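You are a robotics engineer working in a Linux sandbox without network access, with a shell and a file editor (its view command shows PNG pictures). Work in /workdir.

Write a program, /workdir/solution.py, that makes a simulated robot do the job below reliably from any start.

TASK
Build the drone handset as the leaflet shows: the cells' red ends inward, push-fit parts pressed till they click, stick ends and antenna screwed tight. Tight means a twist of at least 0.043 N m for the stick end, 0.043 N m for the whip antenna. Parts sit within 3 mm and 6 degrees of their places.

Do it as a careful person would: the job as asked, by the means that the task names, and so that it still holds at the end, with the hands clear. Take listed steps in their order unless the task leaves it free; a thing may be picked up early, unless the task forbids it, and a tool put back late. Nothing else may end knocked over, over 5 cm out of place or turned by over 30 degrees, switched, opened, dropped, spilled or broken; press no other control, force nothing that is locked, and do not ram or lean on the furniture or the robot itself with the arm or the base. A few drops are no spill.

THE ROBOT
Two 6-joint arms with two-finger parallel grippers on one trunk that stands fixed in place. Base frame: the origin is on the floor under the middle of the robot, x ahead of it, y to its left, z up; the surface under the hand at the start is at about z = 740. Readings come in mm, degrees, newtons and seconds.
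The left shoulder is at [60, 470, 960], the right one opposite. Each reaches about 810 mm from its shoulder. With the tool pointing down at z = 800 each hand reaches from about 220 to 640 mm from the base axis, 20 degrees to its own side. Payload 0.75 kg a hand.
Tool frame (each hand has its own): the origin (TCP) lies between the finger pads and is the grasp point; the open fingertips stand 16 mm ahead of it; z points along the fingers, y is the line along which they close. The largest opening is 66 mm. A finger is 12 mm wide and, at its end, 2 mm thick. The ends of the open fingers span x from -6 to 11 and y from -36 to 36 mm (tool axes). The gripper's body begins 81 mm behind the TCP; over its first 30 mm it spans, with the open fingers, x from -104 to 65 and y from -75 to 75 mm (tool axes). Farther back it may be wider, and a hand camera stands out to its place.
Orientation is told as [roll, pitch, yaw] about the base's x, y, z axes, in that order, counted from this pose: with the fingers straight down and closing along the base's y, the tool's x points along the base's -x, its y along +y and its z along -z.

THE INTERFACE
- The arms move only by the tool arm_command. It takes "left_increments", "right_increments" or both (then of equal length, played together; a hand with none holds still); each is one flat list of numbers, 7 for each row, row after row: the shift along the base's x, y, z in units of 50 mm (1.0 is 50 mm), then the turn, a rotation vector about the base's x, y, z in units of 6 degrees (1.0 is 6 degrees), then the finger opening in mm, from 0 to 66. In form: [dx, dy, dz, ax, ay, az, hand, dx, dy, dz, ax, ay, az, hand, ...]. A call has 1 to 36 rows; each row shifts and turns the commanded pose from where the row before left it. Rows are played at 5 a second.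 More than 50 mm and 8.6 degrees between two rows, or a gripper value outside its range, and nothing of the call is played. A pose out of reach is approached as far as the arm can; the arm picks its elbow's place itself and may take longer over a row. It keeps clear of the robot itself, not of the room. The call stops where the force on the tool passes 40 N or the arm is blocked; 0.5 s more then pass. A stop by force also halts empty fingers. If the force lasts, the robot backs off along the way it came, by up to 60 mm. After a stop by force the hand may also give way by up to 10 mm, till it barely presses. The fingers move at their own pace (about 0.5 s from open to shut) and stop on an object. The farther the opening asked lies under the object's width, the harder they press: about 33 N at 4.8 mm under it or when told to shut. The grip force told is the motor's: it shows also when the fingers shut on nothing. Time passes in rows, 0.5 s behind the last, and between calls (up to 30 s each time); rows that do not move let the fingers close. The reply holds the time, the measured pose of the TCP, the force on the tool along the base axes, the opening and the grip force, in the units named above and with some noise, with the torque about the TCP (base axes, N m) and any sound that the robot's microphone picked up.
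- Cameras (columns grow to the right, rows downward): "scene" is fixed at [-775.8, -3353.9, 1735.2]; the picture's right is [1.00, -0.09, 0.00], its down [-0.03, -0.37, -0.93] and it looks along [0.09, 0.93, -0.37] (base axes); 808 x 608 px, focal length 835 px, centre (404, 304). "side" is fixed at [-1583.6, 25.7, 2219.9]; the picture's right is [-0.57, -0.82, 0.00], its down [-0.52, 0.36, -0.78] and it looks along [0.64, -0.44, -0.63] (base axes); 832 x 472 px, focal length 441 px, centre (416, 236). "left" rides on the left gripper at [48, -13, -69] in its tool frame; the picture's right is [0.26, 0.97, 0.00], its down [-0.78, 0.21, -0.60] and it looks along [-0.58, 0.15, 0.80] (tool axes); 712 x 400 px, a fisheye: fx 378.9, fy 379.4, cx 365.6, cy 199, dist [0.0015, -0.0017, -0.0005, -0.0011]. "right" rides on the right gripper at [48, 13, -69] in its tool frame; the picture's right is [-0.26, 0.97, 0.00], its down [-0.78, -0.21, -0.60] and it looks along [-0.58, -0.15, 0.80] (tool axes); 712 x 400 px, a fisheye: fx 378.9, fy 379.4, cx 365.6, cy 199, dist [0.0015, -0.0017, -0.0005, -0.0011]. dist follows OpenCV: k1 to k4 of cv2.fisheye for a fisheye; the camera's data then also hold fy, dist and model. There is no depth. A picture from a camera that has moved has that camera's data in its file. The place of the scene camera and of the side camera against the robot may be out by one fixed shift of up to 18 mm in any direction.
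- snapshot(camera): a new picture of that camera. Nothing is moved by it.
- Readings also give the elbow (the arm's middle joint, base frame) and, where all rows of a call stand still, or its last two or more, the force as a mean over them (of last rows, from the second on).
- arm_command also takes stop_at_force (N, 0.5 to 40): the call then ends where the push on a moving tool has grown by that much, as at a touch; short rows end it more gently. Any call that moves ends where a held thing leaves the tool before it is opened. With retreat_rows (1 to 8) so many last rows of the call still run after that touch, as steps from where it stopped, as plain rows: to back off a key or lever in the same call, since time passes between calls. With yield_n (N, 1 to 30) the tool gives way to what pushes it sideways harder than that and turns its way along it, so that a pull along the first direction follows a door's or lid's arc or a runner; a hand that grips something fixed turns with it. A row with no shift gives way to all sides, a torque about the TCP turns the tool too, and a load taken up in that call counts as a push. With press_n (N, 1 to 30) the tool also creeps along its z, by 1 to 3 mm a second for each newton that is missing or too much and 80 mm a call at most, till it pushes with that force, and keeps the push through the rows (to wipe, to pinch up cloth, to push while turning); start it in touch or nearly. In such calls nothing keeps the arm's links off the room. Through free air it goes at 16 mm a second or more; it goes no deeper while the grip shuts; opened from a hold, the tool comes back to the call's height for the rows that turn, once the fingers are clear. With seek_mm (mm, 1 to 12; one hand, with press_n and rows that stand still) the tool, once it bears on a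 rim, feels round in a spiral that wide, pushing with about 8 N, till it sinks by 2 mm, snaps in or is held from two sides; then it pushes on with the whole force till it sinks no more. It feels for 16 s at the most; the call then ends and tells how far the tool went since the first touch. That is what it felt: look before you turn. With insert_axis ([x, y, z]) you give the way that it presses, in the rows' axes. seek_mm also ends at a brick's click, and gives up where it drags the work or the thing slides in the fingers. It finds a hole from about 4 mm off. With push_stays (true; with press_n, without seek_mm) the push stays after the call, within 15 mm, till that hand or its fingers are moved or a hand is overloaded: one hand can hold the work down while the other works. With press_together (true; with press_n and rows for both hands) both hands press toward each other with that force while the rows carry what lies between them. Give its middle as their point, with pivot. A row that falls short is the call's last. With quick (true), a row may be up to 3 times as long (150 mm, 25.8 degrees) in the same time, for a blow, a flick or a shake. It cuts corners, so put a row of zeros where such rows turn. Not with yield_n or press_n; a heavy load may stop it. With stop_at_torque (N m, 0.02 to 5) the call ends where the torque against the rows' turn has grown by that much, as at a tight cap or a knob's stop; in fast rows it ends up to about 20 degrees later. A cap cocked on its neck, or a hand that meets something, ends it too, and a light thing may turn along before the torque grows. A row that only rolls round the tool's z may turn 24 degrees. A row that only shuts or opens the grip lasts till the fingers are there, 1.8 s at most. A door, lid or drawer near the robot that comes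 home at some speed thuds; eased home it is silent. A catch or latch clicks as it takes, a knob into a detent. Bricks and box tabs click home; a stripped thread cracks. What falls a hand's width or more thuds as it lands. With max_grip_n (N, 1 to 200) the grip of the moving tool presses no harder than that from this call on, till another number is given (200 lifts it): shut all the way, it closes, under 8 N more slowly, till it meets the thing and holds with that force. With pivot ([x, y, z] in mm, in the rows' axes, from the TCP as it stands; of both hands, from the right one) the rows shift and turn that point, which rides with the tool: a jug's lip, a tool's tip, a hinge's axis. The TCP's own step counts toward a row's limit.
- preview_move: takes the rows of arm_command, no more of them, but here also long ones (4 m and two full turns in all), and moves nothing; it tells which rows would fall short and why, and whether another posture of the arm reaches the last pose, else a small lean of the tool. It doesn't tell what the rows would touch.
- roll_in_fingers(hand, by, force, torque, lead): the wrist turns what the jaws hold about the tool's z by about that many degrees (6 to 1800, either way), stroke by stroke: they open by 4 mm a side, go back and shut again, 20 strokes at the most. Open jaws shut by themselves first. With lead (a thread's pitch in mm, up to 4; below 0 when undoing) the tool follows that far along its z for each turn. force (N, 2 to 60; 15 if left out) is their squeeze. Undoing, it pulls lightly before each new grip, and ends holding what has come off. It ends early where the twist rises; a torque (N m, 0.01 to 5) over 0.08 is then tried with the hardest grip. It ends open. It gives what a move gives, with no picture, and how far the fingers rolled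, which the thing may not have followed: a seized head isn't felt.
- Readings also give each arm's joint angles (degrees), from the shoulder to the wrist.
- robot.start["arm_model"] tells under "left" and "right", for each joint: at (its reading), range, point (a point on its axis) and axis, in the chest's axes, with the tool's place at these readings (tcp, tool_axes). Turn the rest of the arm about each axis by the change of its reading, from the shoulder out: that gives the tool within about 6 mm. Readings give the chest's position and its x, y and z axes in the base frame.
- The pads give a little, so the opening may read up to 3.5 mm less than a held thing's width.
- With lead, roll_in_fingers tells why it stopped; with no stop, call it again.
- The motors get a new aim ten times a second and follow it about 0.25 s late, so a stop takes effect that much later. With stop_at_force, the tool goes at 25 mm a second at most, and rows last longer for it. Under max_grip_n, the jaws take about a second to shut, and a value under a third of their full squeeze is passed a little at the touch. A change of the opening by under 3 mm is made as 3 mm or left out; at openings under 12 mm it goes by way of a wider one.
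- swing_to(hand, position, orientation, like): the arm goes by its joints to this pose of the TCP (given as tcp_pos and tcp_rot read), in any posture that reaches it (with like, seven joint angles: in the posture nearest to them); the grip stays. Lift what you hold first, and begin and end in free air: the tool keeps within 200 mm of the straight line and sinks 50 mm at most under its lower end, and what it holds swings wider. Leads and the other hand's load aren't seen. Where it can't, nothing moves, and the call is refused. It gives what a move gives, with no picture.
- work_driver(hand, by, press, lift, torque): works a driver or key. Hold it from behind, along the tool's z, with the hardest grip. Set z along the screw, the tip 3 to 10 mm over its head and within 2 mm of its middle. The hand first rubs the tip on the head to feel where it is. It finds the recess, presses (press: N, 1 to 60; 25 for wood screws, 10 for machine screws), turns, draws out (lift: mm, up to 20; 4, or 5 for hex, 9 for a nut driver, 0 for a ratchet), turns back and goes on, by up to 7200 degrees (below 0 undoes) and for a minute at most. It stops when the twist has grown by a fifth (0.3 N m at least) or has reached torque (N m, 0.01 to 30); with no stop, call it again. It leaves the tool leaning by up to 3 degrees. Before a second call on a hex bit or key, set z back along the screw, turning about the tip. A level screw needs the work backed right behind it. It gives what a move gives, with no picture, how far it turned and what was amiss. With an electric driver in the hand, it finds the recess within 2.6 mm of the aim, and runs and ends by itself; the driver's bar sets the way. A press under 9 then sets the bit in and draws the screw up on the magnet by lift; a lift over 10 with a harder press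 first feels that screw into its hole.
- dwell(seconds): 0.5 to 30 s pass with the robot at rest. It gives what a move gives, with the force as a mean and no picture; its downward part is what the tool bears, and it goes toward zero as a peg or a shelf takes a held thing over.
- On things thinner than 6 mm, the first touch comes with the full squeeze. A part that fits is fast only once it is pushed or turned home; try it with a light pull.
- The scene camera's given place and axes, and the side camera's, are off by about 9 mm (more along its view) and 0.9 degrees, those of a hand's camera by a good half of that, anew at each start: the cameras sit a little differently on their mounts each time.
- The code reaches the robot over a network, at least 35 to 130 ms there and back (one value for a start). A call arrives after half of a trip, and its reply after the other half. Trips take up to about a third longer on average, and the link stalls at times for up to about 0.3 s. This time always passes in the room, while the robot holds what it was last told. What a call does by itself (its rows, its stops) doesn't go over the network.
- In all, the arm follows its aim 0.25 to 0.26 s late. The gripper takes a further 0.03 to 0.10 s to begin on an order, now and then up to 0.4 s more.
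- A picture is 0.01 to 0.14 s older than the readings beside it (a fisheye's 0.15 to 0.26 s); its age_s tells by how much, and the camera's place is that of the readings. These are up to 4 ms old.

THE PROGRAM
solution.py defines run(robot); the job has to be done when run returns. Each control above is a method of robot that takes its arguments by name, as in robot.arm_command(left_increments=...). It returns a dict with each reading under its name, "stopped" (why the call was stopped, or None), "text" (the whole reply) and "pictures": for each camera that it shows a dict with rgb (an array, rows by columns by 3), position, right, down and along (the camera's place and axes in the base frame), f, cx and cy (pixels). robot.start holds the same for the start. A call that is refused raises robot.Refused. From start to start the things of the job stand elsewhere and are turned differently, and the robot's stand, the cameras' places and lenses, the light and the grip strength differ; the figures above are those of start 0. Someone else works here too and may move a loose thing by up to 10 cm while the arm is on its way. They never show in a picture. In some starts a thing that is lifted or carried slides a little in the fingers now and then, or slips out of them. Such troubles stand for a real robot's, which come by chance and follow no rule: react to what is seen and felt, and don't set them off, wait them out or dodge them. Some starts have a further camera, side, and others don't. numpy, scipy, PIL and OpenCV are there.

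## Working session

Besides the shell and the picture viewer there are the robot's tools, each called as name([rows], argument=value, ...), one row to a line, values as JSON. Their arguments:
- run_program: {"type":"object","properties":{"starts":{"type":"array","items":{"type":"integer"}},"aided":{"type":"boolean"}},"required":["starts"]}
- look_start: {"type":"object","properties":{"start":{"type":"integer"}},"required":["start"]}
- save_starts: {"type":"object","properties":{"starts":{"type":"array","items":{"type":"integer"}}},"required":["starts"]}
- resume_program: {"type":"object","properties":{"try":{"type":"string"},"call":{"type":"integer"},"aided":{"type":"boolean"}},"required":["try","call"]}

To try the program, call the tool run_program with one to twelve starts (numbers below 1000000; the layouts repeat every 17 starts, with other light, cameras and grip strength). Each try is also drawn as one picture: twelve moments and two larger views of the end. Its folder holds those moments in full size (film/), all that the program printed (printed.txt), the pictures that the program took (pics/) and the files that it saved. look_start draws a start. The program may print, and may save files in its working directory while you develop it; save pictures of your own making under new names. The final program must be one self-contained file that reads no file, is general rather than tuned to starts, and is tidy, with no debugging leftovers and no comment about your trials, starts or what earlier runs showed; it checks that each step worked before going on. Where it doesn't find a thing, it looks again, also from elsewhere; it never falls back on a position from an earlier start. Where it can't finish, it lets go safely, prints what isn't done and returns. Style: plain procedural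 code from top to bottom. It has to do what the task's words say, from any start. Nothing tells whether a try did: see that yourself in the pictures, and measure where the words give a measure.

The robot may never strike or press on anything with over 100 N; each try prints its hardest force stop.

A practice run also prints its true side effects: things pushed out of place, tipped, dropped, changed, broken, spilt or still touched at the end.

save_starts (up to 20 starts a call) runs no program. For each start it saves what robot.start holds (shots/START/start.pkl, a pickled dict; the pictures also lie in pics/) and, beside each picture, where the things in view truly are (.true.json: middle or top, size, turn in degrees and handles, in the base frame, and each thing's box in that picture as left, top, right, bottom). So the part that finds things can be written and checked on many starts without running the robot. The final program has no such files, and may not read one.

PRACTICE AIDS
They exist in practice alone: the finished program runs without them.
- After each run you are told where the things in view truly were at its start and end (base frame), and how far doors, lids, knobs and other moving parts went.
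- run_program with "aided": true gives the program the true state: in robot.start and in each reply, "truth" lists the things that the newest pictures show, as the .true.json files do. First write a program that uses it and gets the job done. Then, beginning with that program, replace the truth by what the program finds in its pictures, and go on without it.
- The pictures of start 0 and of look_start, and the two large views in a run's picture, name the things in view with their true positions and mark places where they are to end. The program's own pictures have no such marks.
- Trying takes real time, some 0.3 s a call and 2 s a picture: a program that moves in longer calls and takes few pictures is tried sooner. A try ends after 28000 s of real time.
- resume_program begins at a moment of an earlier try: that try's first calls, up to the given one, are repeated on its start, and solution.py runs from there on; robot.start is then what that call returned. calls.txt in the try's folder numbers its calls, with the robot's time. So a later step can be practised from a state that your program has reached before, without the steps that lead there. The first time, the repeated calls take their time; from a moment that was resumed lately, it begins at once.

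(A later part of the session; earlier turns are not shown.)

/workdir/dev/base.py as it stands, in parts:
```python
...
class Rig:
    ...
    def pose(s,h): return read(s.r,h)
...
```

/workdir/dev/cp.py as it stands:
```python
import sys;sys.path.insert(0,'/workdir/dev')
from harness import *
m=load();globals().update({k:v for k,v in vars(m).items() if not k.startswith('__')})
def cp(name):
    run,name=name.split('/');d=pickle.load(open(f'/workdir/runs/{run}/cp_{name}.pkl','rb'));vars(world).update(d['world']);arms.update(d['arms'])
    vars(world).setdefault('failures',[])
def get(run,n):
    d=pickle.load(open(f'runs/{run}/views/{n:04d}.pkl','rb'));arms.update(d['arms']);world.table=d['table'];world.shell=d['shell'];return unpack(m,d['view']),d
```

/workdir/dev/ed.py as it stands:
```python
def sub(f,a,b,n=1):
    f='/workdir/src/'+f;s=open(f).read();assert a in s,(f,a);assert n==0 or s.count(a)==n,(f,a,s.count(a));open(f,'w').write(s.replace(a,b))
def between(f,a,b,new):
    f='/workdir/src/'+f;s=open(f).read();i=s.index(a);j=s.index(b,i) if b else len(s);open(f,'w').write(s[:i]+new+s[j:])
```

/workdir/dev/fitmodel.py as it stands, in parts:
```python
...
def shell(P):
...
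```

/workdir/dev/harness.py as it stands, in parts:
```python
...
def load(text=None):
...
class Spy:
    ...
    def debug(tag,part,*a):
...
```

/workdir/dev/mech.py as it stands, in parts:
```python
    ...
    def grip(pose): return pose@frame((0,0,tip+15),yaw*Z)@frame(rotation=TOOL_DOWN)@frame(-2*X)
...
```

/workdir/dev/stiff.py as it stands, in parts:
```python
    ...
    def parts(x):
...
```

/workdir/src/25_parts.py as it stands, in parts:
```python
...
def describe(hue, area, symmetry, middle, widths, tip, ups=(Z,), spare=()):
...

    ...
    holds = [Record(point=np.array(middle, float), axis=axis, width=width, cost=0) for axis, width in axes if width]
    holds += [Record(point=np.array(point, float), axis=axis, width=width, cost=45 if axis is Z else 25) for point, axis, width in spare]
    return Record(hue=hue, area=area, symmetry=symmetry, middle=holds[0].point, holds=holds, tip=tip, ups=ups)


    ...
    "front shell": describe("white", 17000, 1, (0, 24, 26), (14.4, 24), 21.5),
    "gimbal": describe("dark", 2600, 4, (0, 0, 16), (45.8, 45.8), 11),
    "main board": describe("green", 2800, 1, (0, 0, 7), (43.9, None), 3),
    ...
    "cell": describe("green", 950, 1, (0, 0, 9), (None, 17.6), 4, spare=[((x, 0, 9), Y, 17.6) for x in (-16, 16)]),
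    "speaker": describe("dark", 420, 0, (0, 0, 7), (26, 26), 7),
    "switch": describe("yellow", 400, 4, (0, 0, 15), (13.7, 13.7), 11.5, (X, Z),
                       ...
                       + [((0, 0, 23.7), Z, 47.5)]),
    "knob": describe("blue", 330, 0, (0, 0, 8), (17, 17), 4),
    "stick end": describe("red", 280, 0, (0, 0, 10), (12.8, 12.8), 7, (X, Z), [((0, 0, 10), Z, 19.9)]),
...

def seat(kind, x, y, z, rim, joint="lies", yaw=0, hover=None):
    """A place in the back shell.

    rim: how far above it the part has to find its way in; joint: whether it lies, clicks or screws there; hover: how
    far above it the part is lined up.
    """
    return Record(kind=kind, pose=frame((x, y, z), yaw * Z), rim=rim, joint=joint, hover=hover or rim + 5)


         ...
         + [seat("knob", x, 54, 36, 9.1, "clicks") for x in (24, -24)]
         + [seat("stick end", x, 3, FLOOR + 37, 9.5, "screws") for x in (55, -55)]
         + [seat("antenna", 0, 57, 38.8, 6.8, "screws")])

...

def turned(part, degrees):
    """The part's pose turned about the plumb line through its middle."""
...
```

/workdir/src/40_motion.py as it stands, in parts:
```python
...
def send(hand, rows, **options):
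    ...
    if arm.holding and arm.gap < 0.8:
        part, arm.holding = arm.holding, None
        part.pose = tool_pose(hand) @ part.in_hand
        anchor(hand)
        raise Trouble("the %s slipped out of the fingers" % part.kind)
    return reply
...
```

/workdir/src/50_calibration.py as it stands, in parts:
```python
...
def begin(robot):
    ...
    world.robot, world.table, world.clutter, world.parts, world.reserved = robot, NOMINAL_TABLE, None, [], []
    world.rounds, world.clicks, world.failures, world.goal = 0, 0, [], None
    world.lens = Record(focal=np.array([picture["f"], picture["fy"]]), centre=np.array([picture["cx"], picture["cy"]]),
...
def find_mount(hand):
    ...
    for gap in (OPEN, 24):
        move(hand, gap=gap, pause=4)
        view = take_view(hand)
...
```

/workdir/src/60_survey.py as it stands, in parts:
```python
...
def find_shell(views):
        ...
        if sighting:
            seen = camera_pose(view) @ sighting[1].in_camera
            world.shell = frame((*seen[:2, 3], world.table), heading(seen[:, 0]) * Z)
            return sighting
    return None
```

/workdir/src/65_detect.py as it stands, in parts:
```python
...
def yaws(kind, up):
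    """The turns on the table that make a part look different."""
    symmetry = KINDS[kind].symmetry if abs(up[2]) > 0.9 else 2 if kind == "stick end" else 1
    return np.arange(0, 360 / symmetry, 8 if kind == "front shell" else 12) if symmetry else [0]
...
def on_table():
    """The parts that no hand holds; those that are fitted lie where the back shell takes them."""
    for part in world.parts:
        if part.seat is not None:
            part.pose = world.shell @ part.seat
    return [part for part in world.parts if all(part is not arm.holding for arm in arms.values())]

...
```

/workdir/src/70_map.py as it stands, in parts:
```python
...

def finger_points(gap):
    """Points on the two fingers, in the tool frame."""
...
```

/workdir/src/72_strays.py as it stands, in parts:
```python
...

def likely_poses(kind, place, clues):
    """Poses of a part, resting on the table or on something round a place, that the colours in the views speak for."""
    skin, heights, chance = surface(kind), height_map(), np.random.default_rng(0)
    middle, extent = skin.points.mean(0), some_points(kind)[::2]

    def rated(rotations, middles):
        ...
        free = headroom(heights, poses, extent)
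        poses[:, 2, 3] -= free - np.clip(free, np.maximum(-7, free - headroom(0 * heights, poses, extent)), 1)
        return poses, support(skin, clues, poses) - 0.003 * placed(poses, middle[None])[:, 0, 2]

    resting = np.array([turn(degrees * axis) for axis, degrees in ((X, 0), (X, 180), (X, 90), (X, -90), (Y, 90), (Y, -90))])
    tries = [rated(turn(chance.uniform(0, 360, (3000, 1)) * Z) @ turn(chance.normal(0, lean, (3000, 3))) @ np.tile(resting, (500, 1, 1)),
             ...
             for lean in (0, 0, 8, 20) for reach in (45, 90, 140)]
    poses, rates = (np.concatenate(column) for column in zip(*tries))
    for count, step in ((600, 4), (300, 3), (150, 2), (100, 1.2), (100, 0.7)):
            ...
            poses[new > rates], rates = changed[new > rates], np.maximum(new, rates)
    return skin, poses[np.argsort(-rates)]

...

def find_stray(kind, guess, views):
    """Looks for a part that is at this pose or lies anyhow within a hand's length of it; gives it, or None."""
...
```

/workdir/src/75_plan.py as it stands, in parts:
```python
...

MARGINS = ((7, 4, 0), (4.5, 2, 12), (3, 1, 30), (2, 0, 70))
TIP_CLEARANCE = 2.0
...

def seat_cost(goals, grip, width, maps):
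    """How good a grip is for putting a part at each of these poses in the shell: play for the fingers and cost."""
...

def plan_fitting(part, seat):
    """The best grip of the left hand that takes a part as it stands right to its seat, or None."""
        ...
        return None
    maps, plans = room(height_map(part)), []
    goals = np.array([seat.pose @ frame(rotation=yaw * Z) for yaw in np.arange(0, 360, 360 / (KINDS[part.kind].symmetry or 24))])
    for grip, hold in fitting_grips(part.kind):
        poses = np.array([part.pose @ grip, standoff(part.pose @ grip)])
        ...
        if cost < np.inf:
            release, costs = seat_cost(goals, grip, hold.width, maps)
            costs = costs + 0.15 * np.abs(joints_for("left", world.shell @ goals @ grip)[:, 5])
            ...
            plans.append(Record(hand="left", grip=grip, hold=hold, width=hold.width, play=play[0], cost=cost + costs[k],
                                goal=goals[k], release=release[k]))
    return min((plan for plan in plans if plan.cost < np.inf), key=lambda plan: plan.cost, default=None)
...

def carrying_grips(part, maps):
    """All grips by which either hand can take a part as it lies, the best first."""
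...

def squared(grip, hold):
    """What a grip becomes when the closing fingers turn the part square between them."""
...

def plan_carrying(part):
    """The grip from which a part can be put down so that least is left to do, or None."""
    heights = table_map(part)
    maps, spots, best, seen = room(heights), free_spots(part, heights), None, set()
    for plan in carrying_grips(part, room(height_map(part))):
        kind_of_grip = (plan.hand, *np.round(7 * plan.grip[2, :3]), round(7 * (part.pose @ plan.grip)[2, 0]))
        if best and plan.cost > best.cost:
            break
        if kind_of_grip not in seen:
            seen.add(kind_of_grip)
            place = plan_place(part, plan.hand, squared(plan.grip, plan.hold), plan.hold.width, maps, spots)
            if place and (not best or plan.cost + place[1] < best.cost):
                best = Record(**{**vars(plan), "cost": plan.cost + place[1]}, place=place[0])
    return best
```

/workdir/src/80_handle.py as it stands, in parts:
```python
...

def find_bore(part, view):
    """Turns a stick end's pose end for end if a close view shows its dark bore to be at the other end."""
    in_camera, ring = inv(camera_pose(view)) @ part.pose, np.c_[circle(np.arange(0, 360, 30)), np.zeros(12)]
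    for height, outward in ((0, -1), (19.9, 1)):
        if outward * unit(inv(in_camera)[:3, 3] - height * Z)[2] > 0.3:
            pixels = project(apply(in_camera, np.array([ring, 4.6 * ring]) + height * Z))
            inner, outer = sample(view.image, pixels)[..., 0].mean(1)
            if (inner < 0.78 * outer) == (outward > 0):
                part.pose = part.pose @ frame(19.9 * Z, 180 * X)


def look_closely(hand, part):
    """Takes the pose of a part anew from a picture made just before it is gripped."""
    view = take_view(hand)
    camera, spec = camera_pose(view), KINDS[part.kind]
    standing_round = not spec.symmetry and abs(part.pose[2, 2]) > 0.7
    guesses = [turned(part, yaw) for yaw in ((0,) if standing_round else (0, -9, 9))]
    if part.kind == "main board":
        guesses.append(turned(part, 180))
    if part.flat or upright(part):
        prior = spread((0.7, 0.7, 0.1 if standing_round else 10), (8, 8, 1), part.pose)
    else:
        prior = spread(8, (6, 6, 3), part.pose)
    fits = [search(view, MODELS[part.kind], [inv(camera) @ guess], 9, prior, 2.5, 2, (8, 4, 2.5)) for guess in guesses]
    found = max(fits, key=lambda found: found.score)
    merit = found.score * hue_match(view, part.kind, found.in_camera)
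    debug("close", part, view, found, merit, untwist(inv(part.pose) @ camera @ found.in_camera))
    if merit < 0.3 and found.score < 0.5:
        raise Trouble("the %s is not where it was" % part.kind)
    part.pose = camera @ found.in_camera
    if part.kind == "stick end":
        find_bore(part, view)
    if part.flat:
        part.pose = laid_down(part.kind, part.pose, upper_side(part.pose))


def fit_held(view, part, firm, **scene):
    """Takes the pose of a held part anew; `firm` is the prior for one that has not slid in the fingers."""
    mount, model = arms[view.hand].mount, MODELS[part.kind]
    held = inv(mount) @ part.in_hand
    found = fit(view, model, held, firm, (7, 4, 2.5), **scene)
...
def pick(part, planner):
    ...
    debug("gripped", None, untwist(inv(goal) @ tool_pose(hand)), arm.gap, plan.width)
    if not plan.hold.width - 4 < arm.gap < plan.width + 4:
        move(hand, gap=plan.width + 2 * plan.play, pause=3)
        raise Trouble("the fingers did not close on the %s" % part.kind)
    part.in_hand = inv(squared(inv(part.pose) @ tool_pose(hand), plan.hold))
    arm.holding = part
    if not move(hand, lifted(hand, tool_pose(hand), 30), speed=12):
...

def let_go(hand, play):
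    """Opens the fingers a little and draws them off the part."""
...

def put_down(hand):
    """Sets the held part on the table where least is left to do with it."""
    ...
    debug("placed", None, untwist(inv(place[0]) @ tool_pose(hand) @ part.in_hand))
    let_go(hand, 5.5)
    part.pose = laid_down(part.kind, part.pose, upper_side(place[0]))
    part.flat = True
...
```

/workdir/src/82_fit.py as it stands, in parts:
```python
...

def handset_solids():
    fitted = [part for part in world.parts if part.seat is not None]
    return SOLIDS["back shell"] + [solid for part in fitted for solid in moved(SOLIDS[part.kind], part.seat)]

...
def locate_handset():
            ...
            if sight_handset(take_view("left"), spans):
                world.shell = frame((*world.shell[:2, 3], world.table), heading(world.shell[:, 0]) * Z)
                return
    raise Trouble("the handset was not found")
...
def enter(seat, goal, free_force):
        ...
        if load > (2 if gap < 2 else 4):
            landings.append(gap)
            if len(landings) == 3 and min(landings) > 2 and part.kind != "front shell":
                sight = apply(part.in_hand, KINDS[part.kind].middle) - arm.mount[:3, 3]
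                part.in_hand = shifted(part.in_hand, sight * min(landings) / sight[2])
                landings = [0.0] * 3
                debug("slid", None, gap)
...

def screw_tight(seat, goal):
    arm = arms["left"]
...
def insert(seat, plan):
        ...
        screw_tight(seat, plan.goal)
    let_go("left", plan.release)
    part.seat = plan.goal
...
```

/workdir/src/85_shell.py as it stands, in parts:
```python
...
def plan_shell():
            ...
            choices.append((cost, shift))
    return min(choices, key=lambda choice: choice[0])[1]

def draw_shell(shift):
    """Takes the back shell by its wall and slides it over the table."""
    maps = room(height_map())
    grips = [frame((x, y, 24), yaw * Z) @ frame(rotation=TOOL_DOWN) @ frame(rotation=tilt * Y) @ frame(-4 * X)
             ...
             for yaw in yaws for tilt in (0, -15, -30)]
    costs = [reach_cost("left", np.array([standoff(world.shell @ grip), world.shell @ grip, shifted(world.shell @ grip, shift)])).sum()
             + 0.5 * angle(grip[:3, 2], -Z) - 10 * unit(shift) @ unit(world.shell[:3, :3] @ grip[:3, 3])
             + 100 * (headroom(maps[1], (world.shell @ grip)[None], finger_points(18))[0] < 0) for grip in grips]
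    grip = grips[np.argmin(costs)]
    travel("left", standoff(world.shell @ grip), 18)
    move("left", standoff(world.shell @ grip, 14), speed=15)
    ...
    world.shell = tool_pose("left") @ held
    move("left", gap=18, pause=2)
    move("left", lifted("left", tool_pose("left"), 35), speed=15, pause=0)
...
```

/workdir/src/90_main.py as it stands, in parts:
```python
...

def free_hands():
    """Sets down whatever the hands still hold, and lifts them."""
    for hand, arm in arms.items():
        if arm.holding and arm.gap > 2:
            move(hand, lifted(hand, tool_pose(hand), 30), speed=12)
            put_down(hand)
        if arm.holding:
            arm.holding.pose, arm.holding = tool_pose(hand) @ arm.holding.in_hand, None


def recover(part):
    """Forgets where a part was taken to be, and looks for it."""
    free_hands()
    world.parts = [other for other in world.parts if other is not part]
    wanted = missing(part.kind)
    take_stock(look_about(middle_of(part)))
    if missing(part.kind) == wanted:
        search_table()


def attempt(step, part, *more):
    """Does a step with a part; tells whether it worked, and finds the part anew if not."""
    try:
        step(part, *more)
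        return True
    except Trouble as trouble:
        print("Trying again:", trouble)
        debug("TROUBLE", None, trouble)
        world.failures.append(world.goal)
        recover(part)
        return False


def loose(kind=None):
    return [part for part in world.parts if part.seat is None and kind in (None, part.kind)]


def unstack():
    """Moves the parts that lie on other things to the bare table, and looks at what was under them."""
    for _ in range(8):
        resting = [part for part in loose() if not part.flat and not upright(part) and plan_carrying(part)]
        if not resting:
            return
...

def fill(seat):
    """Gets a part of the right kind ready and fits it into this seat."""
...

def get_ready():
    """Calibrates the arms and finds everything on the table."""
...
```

View /tmp/m.jpg

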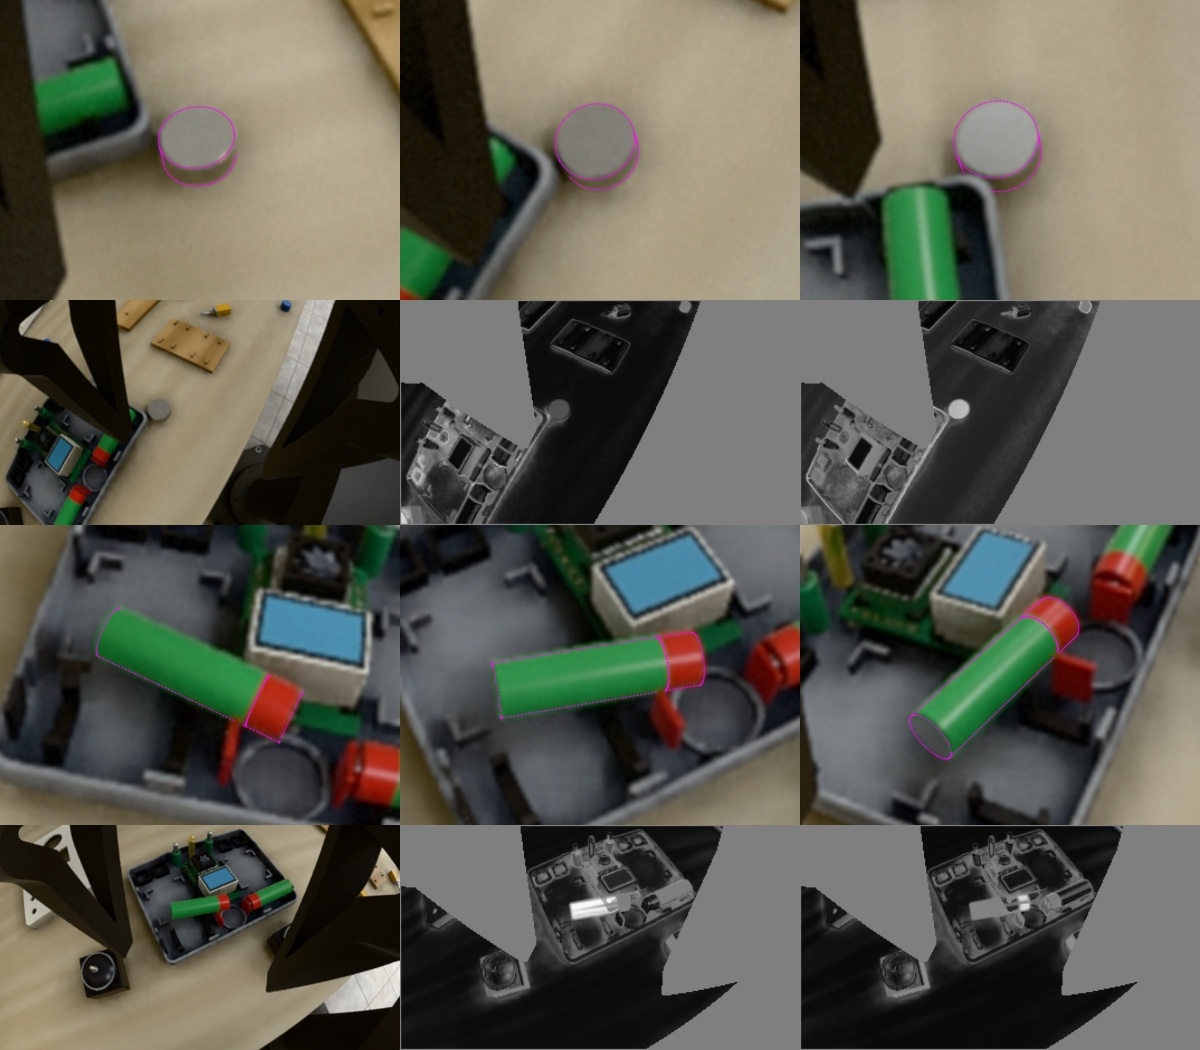

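```bash
cd /workdir && cat > /tmp/e4.py <<'E'
import sys;sys.path.insert(0,'/workdir/dev')
from ed import *
# ---- parts
sub('25_parts.py','"gimbal": describe("dark", 2600, 4, (0, 0, 16), (45.8, 45.8), 11),','''"gimbal": describe("dark", 2600, 4, (0, 0, 16), (45.8, 45.8), 11,
                       spare=[((0, 0, 42), turn(degrees * Z) @ X, 4.4) for degrees in range(0, 180, 30)]),''')
sub('25_parts.py','(0, 0, 7), (26, 26), 7),','(0, 0, 6), (26, 26), 5),')
sub('25_parts.py','(0, 0, 8), (17, 17), 4),','(0, 0, 8), (17, 17), 4, (Z, X)),')
sub('25_parts.py','''    holds += [Record(point=np.array(point, float), axis=axis, width=width, cost=45 if axis is Z else 25) for point, axis, width in spare]''',
'''    holds += [Record(point=np.array(point, float), axis=axis, width=width, cost=45 if axis is Z or width < 5 else 25)
              for point, axis, width in spare]''')
sub('25_parts.py','def seat(kind, x, y, z, rim, joint="lies", yaw=0, hover=None):','def seat(kind, x, y, z, rim, joint="lies", yaw=0, hover=None, thread=0):')
sub('25_parts.py','''far above it the part is lined up.''','''far above it the part is lined up; thread: about how far the part turns till it is tight.''')
sub('25_parts.py','hover=hover or rim + 5)','hover=hover or rim + 5, thread=thread)')
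sub('25_parts.py','9.5, "screws")','9.5, "screws", thread=2160)')
sub('25_parts.py','6.8, "screws")','6.8, "screws", thread=1260)')
sub('65_detect.py','2 if kind == "stick end" else 1','2 if kind in BORED else 1')
sub('25_parts.py','\n\n\ndef seat(','\nBORED = {"stick end": (19.9, 4.6), "knob": (14.3, 6.2)}\n\n\ndef seat(')
# ---- plan
sub('75_plan.py','(2, 0, 70))','(2, 0, 70), (1.2, 0, 140))')
between('75_plan.py','def carrying_grips','def squared','''def carrying_grips(part, maps, offset):
    """All grips, so far off the middle of a hold, by which either hand can take a part as it lies; the best first."""
    plans = []
    tilts = (-56, -49, -40, -30, -15, 0, 15, 30, 42)
    round_ = not KINDS[part.kind].symmetry and abs(part.pose[2, 2]) > 0.7
    for hold in KINDS[part.kind].holds:
        axis = part.pose[:3, :3] @ hold.axis
        if abs(axis[2]) > (0.6 if KINDS[part.kind].symmetry or hold.cost or round_ else 0.1):
            continue
        for skew in (0, -15, 15, -30, 30, -42, 42) if 5 < hold.width < 40 and not round_ else (0,):
            width = (hold.width + 14 * abs(np.sin(np.radians(skew)))) / np.cos(np.radians(skew))
            ways = np.array(list(itertools.product((90, -90), (0,) if round_ else (0, -12, 12, -24, 24), tilts)))
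            poses = np.tile(np.eye(4), (len(ways), 1, 1))
            poses[:, :3, :3] = (turn((heading(axis) + skew + ways[:, :1]) * Z) @ TOOL_DOWN
                                @ turn(ways[:, 1:2] * X) @ turn(ways[:, 2:] * Y))
            poses[:, :3, 3] = apply(part.pose, hold.point) + poses[:, :3, :3] @ (offset - [3.5, 0, 10])
            poses, shift = above_table(poses, width)
            costs = (1.3 * abs(skew) + 120 * (skew / 30) ** 2) * (2 if hold.axis is Z else 1)
            costs = costs + hold.cost + np.abs(ways[:, 1:]) @ [2, 0.15] + 8 * (ways[:, 2] > 0)
            costs = np.where((shift[:, 2] + offset[2] > -5) & (np.abs(shift[:, 0] + offset[0]) < 5.5), costs, np.inf)
            for hand in HANDS:
                total = costs + reach_cost(hand, poses) + reach_cost(hand, standoff(poses))
                index = np.nonzero(total < np.inf)[0]
                play, cost = play_for(maps, poses[index], width)
                cost += np.maximum(play_for(maps, standoff(poses[index], 20), width)[1] - 100, 0)
                plans += [Record(hand=hand, grip=inv(part.pose) @ poses[k], hold=hold, width=width, play=own,
                                 cost=total[k] + extra)
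                          for k, own, extra in zip(index, play, cost) if extra < np.inf]
    return sorted(plans, key=lambda plan: plan.cost)


''')
between('75_plan.py','def plan_carrying',None,'''def plan_carrying(part):
    """The grip from which a part can be put down so that least is left to do, or None."""
    heights, round_part = table_map(part), room(height_map(part))
    maps, spots, best, seen = room(heights), free_spots(part, heights), None, set()
    for offset in (0 * Z, -2.5 * Z, 3 * X, -3 * X, -4.5 * Z, 3 * X - 3 * Z, -3 * X - 3 * Z):
        if best and best.own_cost < 130:
            break
        for plan in carrying_grips(part, round_part, offset):
            plan.own_cost = plan.cost + 12 * norm(offset)
            kind_of_grip = (plan.hand, *np.round(7 * plan.grip[2, :3]), round(7 * (part.pose @ plan.grip)[2, 0]), *offset)
            if best and plan.own_cost > best.cost:
                break
            if kind_of_grip not in seen:
                seen.add(kind_of_grip)
                place = plan_place(part, plan.hand, squared(plan.grip, plan.hold), plan.hold.width, maps, spots)
                if place and (not best or plan.own_cost + place[1] < best.cost):
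                    best = Record(**{**vars(plan), "cost": plan.own_cost + place[1]}, place=place[0])
    return best


def cheapest(planner, parts):
    """The part for which the planner has the best plan, or None."""
    plans = [(plan.cost, k) for k, plan in enumerate(map(planner, parts)) if plan]
    return parts[min(plans)[1]] if plans else None
''')
# ---- handle
between('80_handle.py','def find_bore','def fit_held','''def find_bore(part, view):
    """Turns the pose of a plain round part end for end if a close view shows its dark bore to be at the other end."""
    length, radius = BORED[part.kind]
    in_camera, ring = inv(camera_pose(view)) @ part.pose, np.c_[circle(np.arange(0, 360, 30)), np.zeros(12)]
    for height, outward in ((0, -1), (length, 1)):
        if outward * unit(inv(in_camera)[:3, 3] - height * Z)[2] > 0.3:
            colours = sample(view.image, project(apply(in_camera, np.array([ring, radius * ring]) + height * Z)))
            inner, outer = colours.max(2).mean(1)
            clear = (hues(colours[1]) == HUES.index(KINDS[part.kind].hue)).mean() > 0.7
            debug("bore", None, outward, clear, float(inner / outer))
            if clear and (inner < 0.78 * outer) == (outward > 0):
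                part.pose = part.pose @ frame(length * Z, 180 * X)


def look_closely(hand, part):
    """Takes the pose of a part anew from a picture made just before it is gripped."""
    view = take_view(hand)
    camera, spec = camera_pose(view), KINDS[part.kind]
    standing_round = not spec.symmetry and abs(part.pose[2, 2]) > 0.7
    guesses = [turned(part, yaw) for yaw in ((0,) if standing_round else (0, -9, 9))]
    if part.kind == "main board":
        guesses.append(turned(part, 180))
    if part.flat or upright(part):
        prior = spread((0.7, 0.7, 0.1 if standing_round else 10), (8, 8, 1), part.pose)
    else:
        prior = spread(8, (6, 6, 3), part.pose)
    others = scenery(middle_of(part), 120, part)
    fits = [search(view, MODELS[part.kind], [inv(camera) @ guess], 9, prior, 2.5, 2, (8, 4, 2.5), others=others)
            for guess in guesses]
    found, skin = max(fits, key=lambda found: found.score), surface(part.kind)
    colours = support(skin, [evidence(view, skin.colours, others)], (camera @ found.in_camera)[None])[0]
    debug("close", part, view, found, float(colours), untwist(inv(part.pose) @ camera @ found.in_camera))
    if found.score + colours < 0.4:
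        raise Trouble("the %s is not where it was" % part.kind)
    part.pose = camera @ found.in_camera
    if part.kind in BORED:
        find_bore(part, view)
    if part.flat:
        part.pose = laid_down(part.kind, part.pose, upper_side(part.pose))


''')
sub('80_handle.py','''    if not plan.hold.width - 4 < arm.gap < plan.width + 4:''','''    if not max(1, plan.hold.width - 4) < arm.gap < plan.width + 4:''')
sub('80_handle.py','''    part.in_hand = inv(squared(inv(part.pose) @ tool_pose(hand), plan.hold))
''','''    grip = inv(part.pose) @ tool_pose(hand)
    part.in_hand = inv(squared(grip, plan.hold) if arm.gap < plan.hold.width + 1.5 else grip)
''')
E
python3 /tmp/e4.py; cat > /tmp/t.py <<'E'
import sys;sys.path.insert(0,'/workdir/dev')
from cp import *
import re,collections
# close looks of run 040: score and colours with the new measure, at the truth and 30 mm beside it
R=collections.defaultdict(list)
for s in (0,1,2,3,4,5):
    run=f'040_start{s}';cps=[];kind=None
    for l in open(f'runs/{run}/trace.txt'):
        x=re.match(r'\[(\d+)\] CHECKPOINT (held\d+|done\d+|shell)',l)
        if x: cps.append((int(x.group(1)),x.group(2)))
    for l in open(f'runs/{run}/trace.txt'):
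        x=re.match(r'\[(\d+)\] # done (.*?) ([\d.]+) \[',l)
        if not x: continue
        n,kind=int(x.group(1)),x.group(2);c=[c for k,c in cps if k>=n and c.startswith('done')]
        if not c: continue
        cp(f'{run}/{c[0]}');shell=world.shell;v,d=get(run,n);world.shell=shell
        for a in arms.values(): a.holding=None
        seat=SEATS[int(c[0][4:])]
        part=[p for p in m.on_table() if p.seat is not None and p.kind==kind and norm(p.seat[:3,3]-seat.pose[:3,3])<1]
        if not part: continue
        part=part[0];others=m.scenery(middle_of(part),120,part);skin=m.surface(kind)
        f=fit(v,MODELS[kind],inv(camera_pose(v))@part.pose,spread(2,(1,1,2)),(7,4,2.5),others=others)
        col=m.support(skin,[m.evidence(v,skin.colours,others)],(camera_pose(v)@f.in_camera)[None])[0]
        e=untwist(inv(part.pose)@camera_pose(v)@f.in_camera)
        T=[t for t in d['truth'] if t['name'].endswith(kind) and 'centre' in t];t=min(T,key=lambda t:norm(np.array(t['centre'])-middle_of(part))) if T else None
        R[kind].append(f"{s}:{f.score:.2f}/{col:.2f}/{norm(e[3:]):.1f}"+(f"({t['centre'][2]:.0f},{norm((np.array(t['centre'])-part.pose[:3,3])[:2]):.0f})" if t else ''))
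for k,v in R.items(): print(k,' '.join(v))
E
python3 /tmp/t.py
```

```text
main board 0:0.69/0.61/0.5(752,2) 1:0.72/0.73/0.4(752,1) 2:0.61/0.59/0.5(752,1) 3:0.65/0.64/0.5(752,2) 4:0.66/0.63/0.4(752,1) 5:0.70/0.75/0.4(752,1)
display 0:0.94/0.36/0.3(765,2) 1:0.95/0.56/0.3(765,2) 2:0.96/0.42/0.6(765,2) 3:0.95/0.57/0.3(765,1) 4:0.94/0.52/0.2(765,1) 5:0.95/0.65/0.5(765,1)
radio module 0:0.74/0.77/0.5(761,2) 1:0.75/0.71/1.0(761,2) 2:0.73/0.72/0.7(761,2) 3:0.71/0.85/0.4(761,2) 4:0.69/0.86/0.5(761,1) 5:0.80/0.84/0.6(761,2)
fan 0:0.67/0.19/0.6(768,2) 1:0.55/0.21/0.8(768,2) 2:0.68/0.16/1.1(768,1) 3:0.68/0.27/0.6(768,2) 4:0.65/0.35/0.6(768,1) 5:0.69/0.24/0.8(768,2)
cell 0:0.46/0.98/0.3(760,2) 0:0.59/0.75/0.5(760,1) 1:0.56/0.94/0.3(760,1) 1:0.57/0.80/0.7(760,1) 2:0.63/0.72/0.6(760,1) 2:0.65/0.69/1.1(760,1) 3:0.37/0.90/0.8(766,2) 3:0.52/0.80/0.7(760,1) 4:0.45/1.05/0.6(760,0) 4:0.55/0.84/0.3(760,1) 5:0.53/1.02/0.3(760,1)
switch 0:0.71/0.18/1.5(770,1) 0:0.53/0.17/1.7(770,2) 0:0.68/0.16/1.7(770,1) 0:0.69/0.25/1.6(770,24) 1:0.65/0.22/1.0(770,2) 1:0.61/0.30/0.5(770,2) 1:0.68/0.21/0.5(770,1) 1:0.73/0.22/1.1(770,1) 2:0.68/0.24/0.7(770,1) 2:0.63/0.27/0.5(770,2) 2:0.68/0.30/0.5(770,2) 2:0.70/0.22/1.4(770,1) 3:0.64/0.25/2.1(770,2) 3:0.54/0.25/0.9(770,2) 3:0.69/0.16/1.9(770,1) 3:0.68/0.19/1.9(770,1) 4:0.61/0.15/1.6(770,1) 4:0.51/0.21/1.1(770,1) 4:0.60/0.19/1.8(770,1) 4:0.68/0.23/1.7(770,1) 5:0.68/0.19/2.0(770,1) 5:0.54/0.34/1.3(770,0) 5:0.72/0.20/1.3(770,98) 5:0.69/0.32/1.5(770,1)
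gimbal 0:0.69/0.22/1.1(769,2) 0:0.72/0.17/1.1(769,2) 1:0.76/0.18/1.2(769,0) 1:0.73/0.16/1.8(769,2) 2:0.72/0.06/2.2(769,1) 2:0.67/0.19/1.1(769,1) 3:0.76/0.17/1.6(769,2) 3:0.69/0.17/1.0(769,1) 4:0.76/-0.00/1.3(769,1) 5:0.76/0.24/2.0(769,1)
stick end 0:0.24/0.20/0.7(783,16) 0:0.12/-0.32/1.5(785,12) 1:0.79/0.56/1.6(794,1) 1:0.81/0.52/1.5(794,1) 2:0.82/0.54/1.3(794,1) 3:0.68/0.52/0.5(794,2) 3:0.64/0.60/0.7(794,1) 4:0.81/0.64/1.2(794,1)
speaker 1:0.91/0.42/0.4(751,1) 2:0.93/0.36/0.5(751,1) 3:0.89/0.40/0.4(751,1) 4:0.89/0.34/0.3(751,1) 5:0.11/-0.00/1.7(760,5)
antenna 1:0.20/0.14/1.6(815,43) 2:0.57/0.02/0.8(815,1) 4:0.06/-0.42/0.4(815,45)
knob 3:0.62/0.64/1.3(784,2) 3:0.56/0.67/1.4(784,1)
```

```bash
cd /workdir && cat > /tmp/e5.py <<'E'
import sys;sys.path.insert(0,'/workdir/dev')
from ed import *
sub('72_strays.py','def likely_poses(kind, place, clues):','def likely_poses(part, skin, clues):')
sub('72_strays.py','resting on the table or on something round a place, that','resting on something near where it was, that')
sub('72_strays.py','''    skin, heights, chance = surface(kind), height_map(), np.random.default_rng(0)
    middle, extent = skin.points.mean(0), some_points(kind)[::2]
''','''    heights, bare, chance = height_map(part), np.zeros(MAP_SIZE), np.random.default_rng(0)
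    middle, extent = skin.points.mean(0), some_points(part.kind)[::2]
''')
sub('72_strays.py','headroom(0 * heights,','headroom(bare,')
between('72_strays.py','    resting = np.array','    poses, rates = (np.conc','''    resting = np.tile(turn([0 * X, 180 * X, 90 * X, -90 * X, 90 * Y, -90 * Y]), (500, 1, 1))
    tries = [rated(turn(chance.uniform(0, 360, (3000, 1)) * Z) @ turn(chance.normal(0, lean, (3000, 3))) @ resting,
                   middle_of(part) + chance.uniform(-reach, reach, (3000, 3)) * [1, 1, 0] + 99 * Z)
             for lean in (0, 0, 8, 20) for reach in (45, 90, 140)]
''')
sub('72_strays.py','return skin, poses[np.argsort(-rates)]','return poses[np.argsort(-rates)]')
between('72_strays.py','def find_stray',None,'''def find_stray(part, views):
    """What these views show to be likeliest for a part that lies anyhow near where it was: a part with its merit."""
    kind, skin, others = part.kind, surface(part.kind), scenery(middle_of(part), 220, part)
    clues, starts = [evidence(view, skin.colours, others) for view in views], []
    twins = [middle_of(other) for other in on_table() if other.kind == kind and other is not part]
    for pose in likely_poses(part, skin, clues):
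        if len(starts) < 8 and not any(same_pose(kind, pose, start, 4, 12) for start in starts):
            starts.append(pose)

    def refined(start):
        pose, fits = fit_views(kind, start, views, others=scenery(apply(start, KINDS[kind].middle), 90, part))
        found = Record(kind=kind, pose=pose, seat=None, places=part.places)
        found.edges, found.colours = np.mean([each.score for each in fits]), support(skin, clues, pose[None])[0]
        settle_pose(found)
        found.merit = found.edges + found.colours + 0.08 * found.flat
        found.merit -= any(norm(twin - middle_of(found)) < 7 for twin in twins)
        return found

    starts += [part.pose] + [laid_down(kind, pose, upper_side(pose)) for pose in starts[:4]]
    choices = [refined(start) for start in starts]
    for _ in range(3):
        choices = sorted(choices, key=lambda found: -found.merit)[:3]
        choices += [refined(found.pose) for found in choices]
    best = max(choices, key=lambda found: found.merit)
    debug("stray", None, part, views, choices, best)
    return best
''')
# ---- fit
sub('82_fit.py','''                world.shell = frame((*world.shell[:2, 3], world.table), heading(world.shell[:, 0]) * Z)
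''','''                world.shell = levelled(world.shell)
''')
sub('60_survey.py','''            seen = camera_pose(view) @ sighting[1].in_camera
            world.shell = frame((*seen[:2, 3], world.table), heading(seen[:, 0]) * Z)
''','''            world.shell = levelled(camera_pose(view) @ sighting[1].in_camera)
''')
sub('25_parts.py','def turned(part','''def levelled(pose):
    """The pose that stands flat on the table at this one's place and heading."""
    return frame((*pose[:2, 3], world.table), heading(pose[:, 0]) * Z)


def turned(part''')
sub('82_fit.py','''            landings.append(gap)
''','''            landings.append(gap)
            if len(landings) % 3 == 2 and gap < 1 and part.kind in ("switch", "knob"):
                press("left", [12], 4, clicks)
                continue
''')
between('82_fit.py','def screw_tight',None,'''def press_home(seat, goal, clicks):
    """Presses the held part down till it clicks or lies in its seat, working it to and fro if need be."""
    for effort in range(3):
        if world.clicks > clicks:
            break
        if effort or seat.kind == "front shell":
            sway("left", 3, 3 if seat.kind == "front shell" else 1.5, 2)
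        press("left", (6, 13, 19, 23, 27, 30)[:4 + effort] if seat.joint == "clicks" else [6], 6, clicks)
        error = misfit(goal)
        debug("home", None, effort, world.clicks - clicks, error)
        if seat.joint != "clicks" and norm(error[3:5]) < 4.5 and error[5] < (2.2 if seat.joint == "lies" else seat.rim - 2):
            return True
    return seat.joint == "clicks" and world.clicks > clicks


def screw_tight(seat):
    """Turns the part between the fingers down its thread, the last of the way in short strokes with a firm grip.

    Tells whether the twist rose far enough above that of the running thread.
    """
    arm, spec = arms["left"], KINDS[seat.kind]
    width, grip = spec.holds[0].width, seat.pose @ frame((spec.tip + 15) * Z, TOOL_DOWN)
    move("left", gap=0, pause=3)
    anchor("left", joints_for("left", shifted(tool_pose("left"), -2 * Z)))
    done, running, tightening, misses = 135 - arm.joints[5], [], [], 0
    roll("left", 135)
    while misses < 4 and done < seat.thread + 900:
        stroke = np.clip(seat.thread - 100 - done, 40, 270)
        move("left", gap=width + 12, max_grip_n=8 if stroke > 40 else 28)
        if misses:
            sight_handset(take_view("left"), (5,))
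        anchor("left", np.r_[joints_for("left", world.shell @ grip)[:5], arm.aim[5]])
        roll("left", -stroke / 2)
        move("left", gap=0, pause=7)
        for to in np.linspace(-stroke / 2, stroke / 2, max(4, int(stroke / 38) + 1))[1:]:
            if abs(arm.gap - width) > 3.5:
                break
            done += to - arm.aim[5]
            roll("left", to)
            (running if stroke > 40 else tightening).append(arm.twist)
        misses = misses + 1 if abs(arm.gap - width) > 3.5 else 0
        debug("stroke", None, round(done), arm.gap, misses, float(np.mean(running[-7:])), tightening[-3:])
        if len(tightening) > 8 and done > seat.thread + 90 and np.mean(tightening[-9:]) > np.median(running) + TIGHT:
            return True
    return False


def in_place(part):
    """Whether a picture, or in doubt a search from several sides, shows a part in its seat."""
    move("left", gap=OPEN)
    view = take_view("left")
    sight_handset(view)
    others = scenery(middle_of(part), 120, part)
    found = fit(view, MODELS[part.kind], inv(camera_pose(view)) @ part.pose, spread(2, (1, 1, 2)), (7, 4, 2.5), others=others)
    debug("done", part, view, found, untwist(inv(part.pose) @ camera_pose(view) @ found.in_camera))
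    if found.score > 0.5:
        return True
    found = find_stray(part, look_about(middle_of(part)))
    return found.merit > 0.4 and same_pose(part.kind, found.pose, part.pose, 4, 7)


def fit_part(part, seat):
    """Takes a part, puts it into its seat, drives it home and checks that it is there."""
    if part.kind == "front shell":
        plan = plan_fitting(part, seat)
        travel("left", world.shell @ plan.goal @ frame(seat.hover * Z + 5 * Z) @ plan.grip, OPEN)
        if not sight_handset(take_view("left")):
            locate_handset()
    plan, clicks = pick(part, lambda part: plan_fitting(part, seat)), world.clicks
    debug("held", None, part, seat, plan)
    if not any(enter(seat, plan.goal, line_up(seat, plan.goal)) and press_home(seat, plan.goal, clicks)
               for _ in range(1 if part.kind == "front shell" else 3)):
        raise Trouble("the %s did not go into its place" % part.kind)
    arms["left"].holding, part.seat = None, plan.goal
    felt = seat.joint == "clicks" or seat.joint == "screws" and any(screw_tight(seat) for _ in range(2))
    let_go("left", plan.hold.width + 12 if seat.joint == "screws" else arms["left"].gap + 2 * plan.release + 2.2)
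    if not felt and not in_place(part):
        part.seat = None
        raise Trouble("the %s is not in its place" % part.kind)
    if not felt and seat.joint == "screws":
        world.doubts.append("a %s was not felt to be tight" % part.kind)
    world.shell = levelled(world.shell)
''')
sub('82_fit.py','def handset_solids','TIGHT = 0.055\n\n\ndef handset_solids')
between('80_handle.py','def let_go','def put_down','''def release(hand):
    """Takes what a hand held to stay where it is now."""
    part, arms[hand].holding = arms[hand].holding, None
    part.pose = tool_pose(hand) @ part.in_hand


def let_go(hand, gap):
    """Opens the fingers this far and draws them off."""
    move(hand, gap=gap, max_grip_n=200)
    away = standoff(tool_pose(hand), 32)
    move(hand, away if reachable(hand, away) else lifted(hand, tool_pose(hand), 32), speed=12, pause=0)


''')
sub('80_handle.py','''    let_go(hand, 5.5)
''','''    release(hand)
    let_go(hand, arm.gap + 13)
''')
sub('40_motion.py','''        part, arm.holding = arm.holding, None
        part.pose = tool_pose(hand) @ part.in_hand
        anchor(hand)
        raise Trouble("the %s slipped out of the fingers" % part.kind)''','''        release(hand)
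        anchor(hand)
        raise Trouble("a part slipped out of the fingers")''')
sub('50_calibration.py','world.rounds, world.clicks, world.failures, world.goal = 0, 0, [], None','world.rounds, world.clicks, world.failures, world.doubts, world.goal = 0, 0, [], [], (None, None)')
# ---- plan: seat poses
sub('75_plan.py','''def seat_cost(goals, grip, width, maps):''','''def seat_poses(seat):
    """The poses in the back shell that are all alike for the part of this seat."""
    return np.array([seat.pose @ frame(rotation=yaw * Z) for yaw in np.arange(0, 360, 360 / (KINDS[seat.kind].symmetry or 24))])


def seat_cost(goals, grip, width, maps):''')
sub('75_plan.py','''    maps, plans = room(height_map(part)), []
    goals = np.array([seat.pose @ frame(rotation=yaw * Z) for yaw in np.arange(0, 360, 360 / (KINDS[part.kind].symmetry or 24))])
''','''    maps, goals, plans = room(height_map(part)), seat_poses(seat), []
''')
sub('75_plan.py','def plan_fitting(','''def within_reach(seat):
    """Whether the left hand can put a part into a seat as the handset lies now."""
    maps = room(height_map())
    return any(seat_cost(seat_poses(seat), grip, hold.width, maps)[1].min() < np.inf for grip, hold in fitting_grips(seat.kind))


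def plan_fitting(''')
sub('75_plan.py','release, costs = seat_cost','slack, costs = seat_cost');sub('75_plan.py','release=release[k]','slack=slack[k]');sub('82_fit.py','plan.release','plan.slack')
# ---- shell
sub('85_shell.py','for part in world.parts\n','for part in loose()\n')
sub('85_shell.py','''    return min(choices, key=lambda choice: choice[0])[1]''','''    return min(choices, key=lambda choice: choice[0], default=(0, 0 * Z))[1]''')
sub('85_shell.py','''    """Takes the back shell by its wall and slides it over the table."""
    maps = room(height_map())''','''    """Takes the handset by its wall, or by the front shell's handle, and slides it over the table."""
    maps, gap = room(height_map()), 18''')
sub('85_shell.py','''    costs = [reach_cost(''','''    for part in world.parts:
        if part.kind == "front shell" and part.seat is not None:
            grips, gap = [part.seat @ grip for grip, _ in fitting_grips(part.kind)], 38
    costs = [reach_cost(''')
sub('85_shell.py','finger_points(18)','finger_points(gap)');sub('85_shell.py','@ grip), 18)','@ grip), gap)');sub('85_shell.py','gap=18, pause','gap=gap, pause')
between('90_main.py','def free_hands','def unstack','''def free_hands():
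    """Sets down whatever the hands still hold."""
    for hand, arm in arms.items():
        for _ in range(3):
            try:
                if arm.holding:
                    move(hand, lifted(hand, tool_pose(hand), 30), speed=12)
                    put_down(hand)
            except Trouble as trouble:
                print("Setting down again:", trouble)
                world.failures.append(world.goal)
        if arm.holding:
            press(hand, [3], 10)
            release(hand)
            let_go(hand, arm.gap + 13)


def look_for(part):
    """Looks for a part round where it was, and again where it seems to be if that is off to the side."""
    for _ in range(2):
        views = look_about(middle_of(part))
        if views[0].hand == "left" and part.kind != "front shell" and norm((part.pose - world.shell)[:2, 3]) < 150:
            sight_handset(views[0], (5, 18))
            world.shell = levelled(world.shell)
        before, part = part, find_stray(part, views)
        if norm((middle_of(part) - middle_of(before))[:2]) < 45:
            break
    if part.merit > 0.55:
        world.parts.append(part)
    take_stock(views)


def recover(part):
    """Forgets where a part was taken to be and looks for it: near there, then in the handset, then all over the table."""
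    free_hands()
    world.parts = [other for other in world.parts if other is not part]
    wanted = missing(part.kind)
    look_for(part)
    if missing(part.kind) == wanted:
        part.pose = shifted(world.shell, 20 * Z)
        look_for(part)
    if missing(part.kind) == wanted:
        search_table()


def attempt(step, part, *more):
    """Does a step with a part; tells whether it worked, and finds the part anew if not."""
    try:
        step(part, *more)
        return True
    except Trouble as trouble:
        print("Trying again:", trouble)
        debug("TROUBLE", None, trouble)
        world.failures.append(world.goal)
        recover(part)
        return False


def loose(kind=None):
    return [part for part in world.parts if part.seat is None and kind in (None, part.kind)]


def neighbours(parts):
    """The loose parts that lie close to any of these."""
    return [other for other in loose() for part in parts
            if other.kind != part.kind and norm(middle_of(other) - middle_of(part)) < (150 if "shell" in other.kind else 75)]


''')
between('90_main.py','def fill','def get_ready','''def work_toward(seat):
    """Does the next step toward filling a seat; tells whether it is filled."""
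    unstack()
    if not within_reach(seat):
        bring_shell()
    parts = loose(seat.kind)
    ready = cheapest(lambda part: plan_fitting(part, seat), parts)
    if ready:
        return attempt(fit_part, ready, seat)
    movable = cheapest(plan_carrying, parts) or cheapest(plan_carrying, neighbours(parts))
    if movable:
        movable.places.append(middle_of(movable))
        attempt(carry, movable)
    else:
        search_table()
    return False


def fill(seat):
    """Gets a part of the right kind ready and fits it into this seat."""
    for _ in range(14):
        try:
            if work_toward(seat):
                return
        except Trouble as trouble:
            print("Going on after:", trouble)
            debug("TROUBLE2", None, trouble)
    raise Trouble("the %s could not be fitted" % seat.kind)


''')
open('/workdir/src/90_main.py','a').write('''

def withdraw():
    """Empties the hands and takes them away from the work."""
    free_hands()
    for hand in HANDS:
        move(hand, *route(hand, parking(hand)), parking(hand), gap=OPEN)


def run(robot):
    seats = list(SEATS)
    begin(robot)
    try:
        get_ready()
        unstack()
        bring_shell()
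        while seats:
            fill(seats[0])
            seats.pop(0)
    except (Trouble, robot.Refused) as trouble:
        print("Stopped:", trouble)
    withdraw()
    if seats:
        print("Not fitted:", ", ".join(seat.kind for seat in seats))
    else:
        print("The handset is built" + "".join(", but " + doubt for doubt in world.doubts) + ".")
''')
E
python3 /tmp/e5.py && grep -n "def release" -A4 src/80_handle.py | head -3; python3 -c "
import sys;sys.path.insert(0,'dev')
from harness import *
load()"; python3 -m pyflakes --version
```

```text
120:def release(hand):
121-    """Takes what a hand held to stay where it is now."""
122-    part, arms[hand].holding = arms[hand].holding, None
python3.13: No module named pyflakes
```

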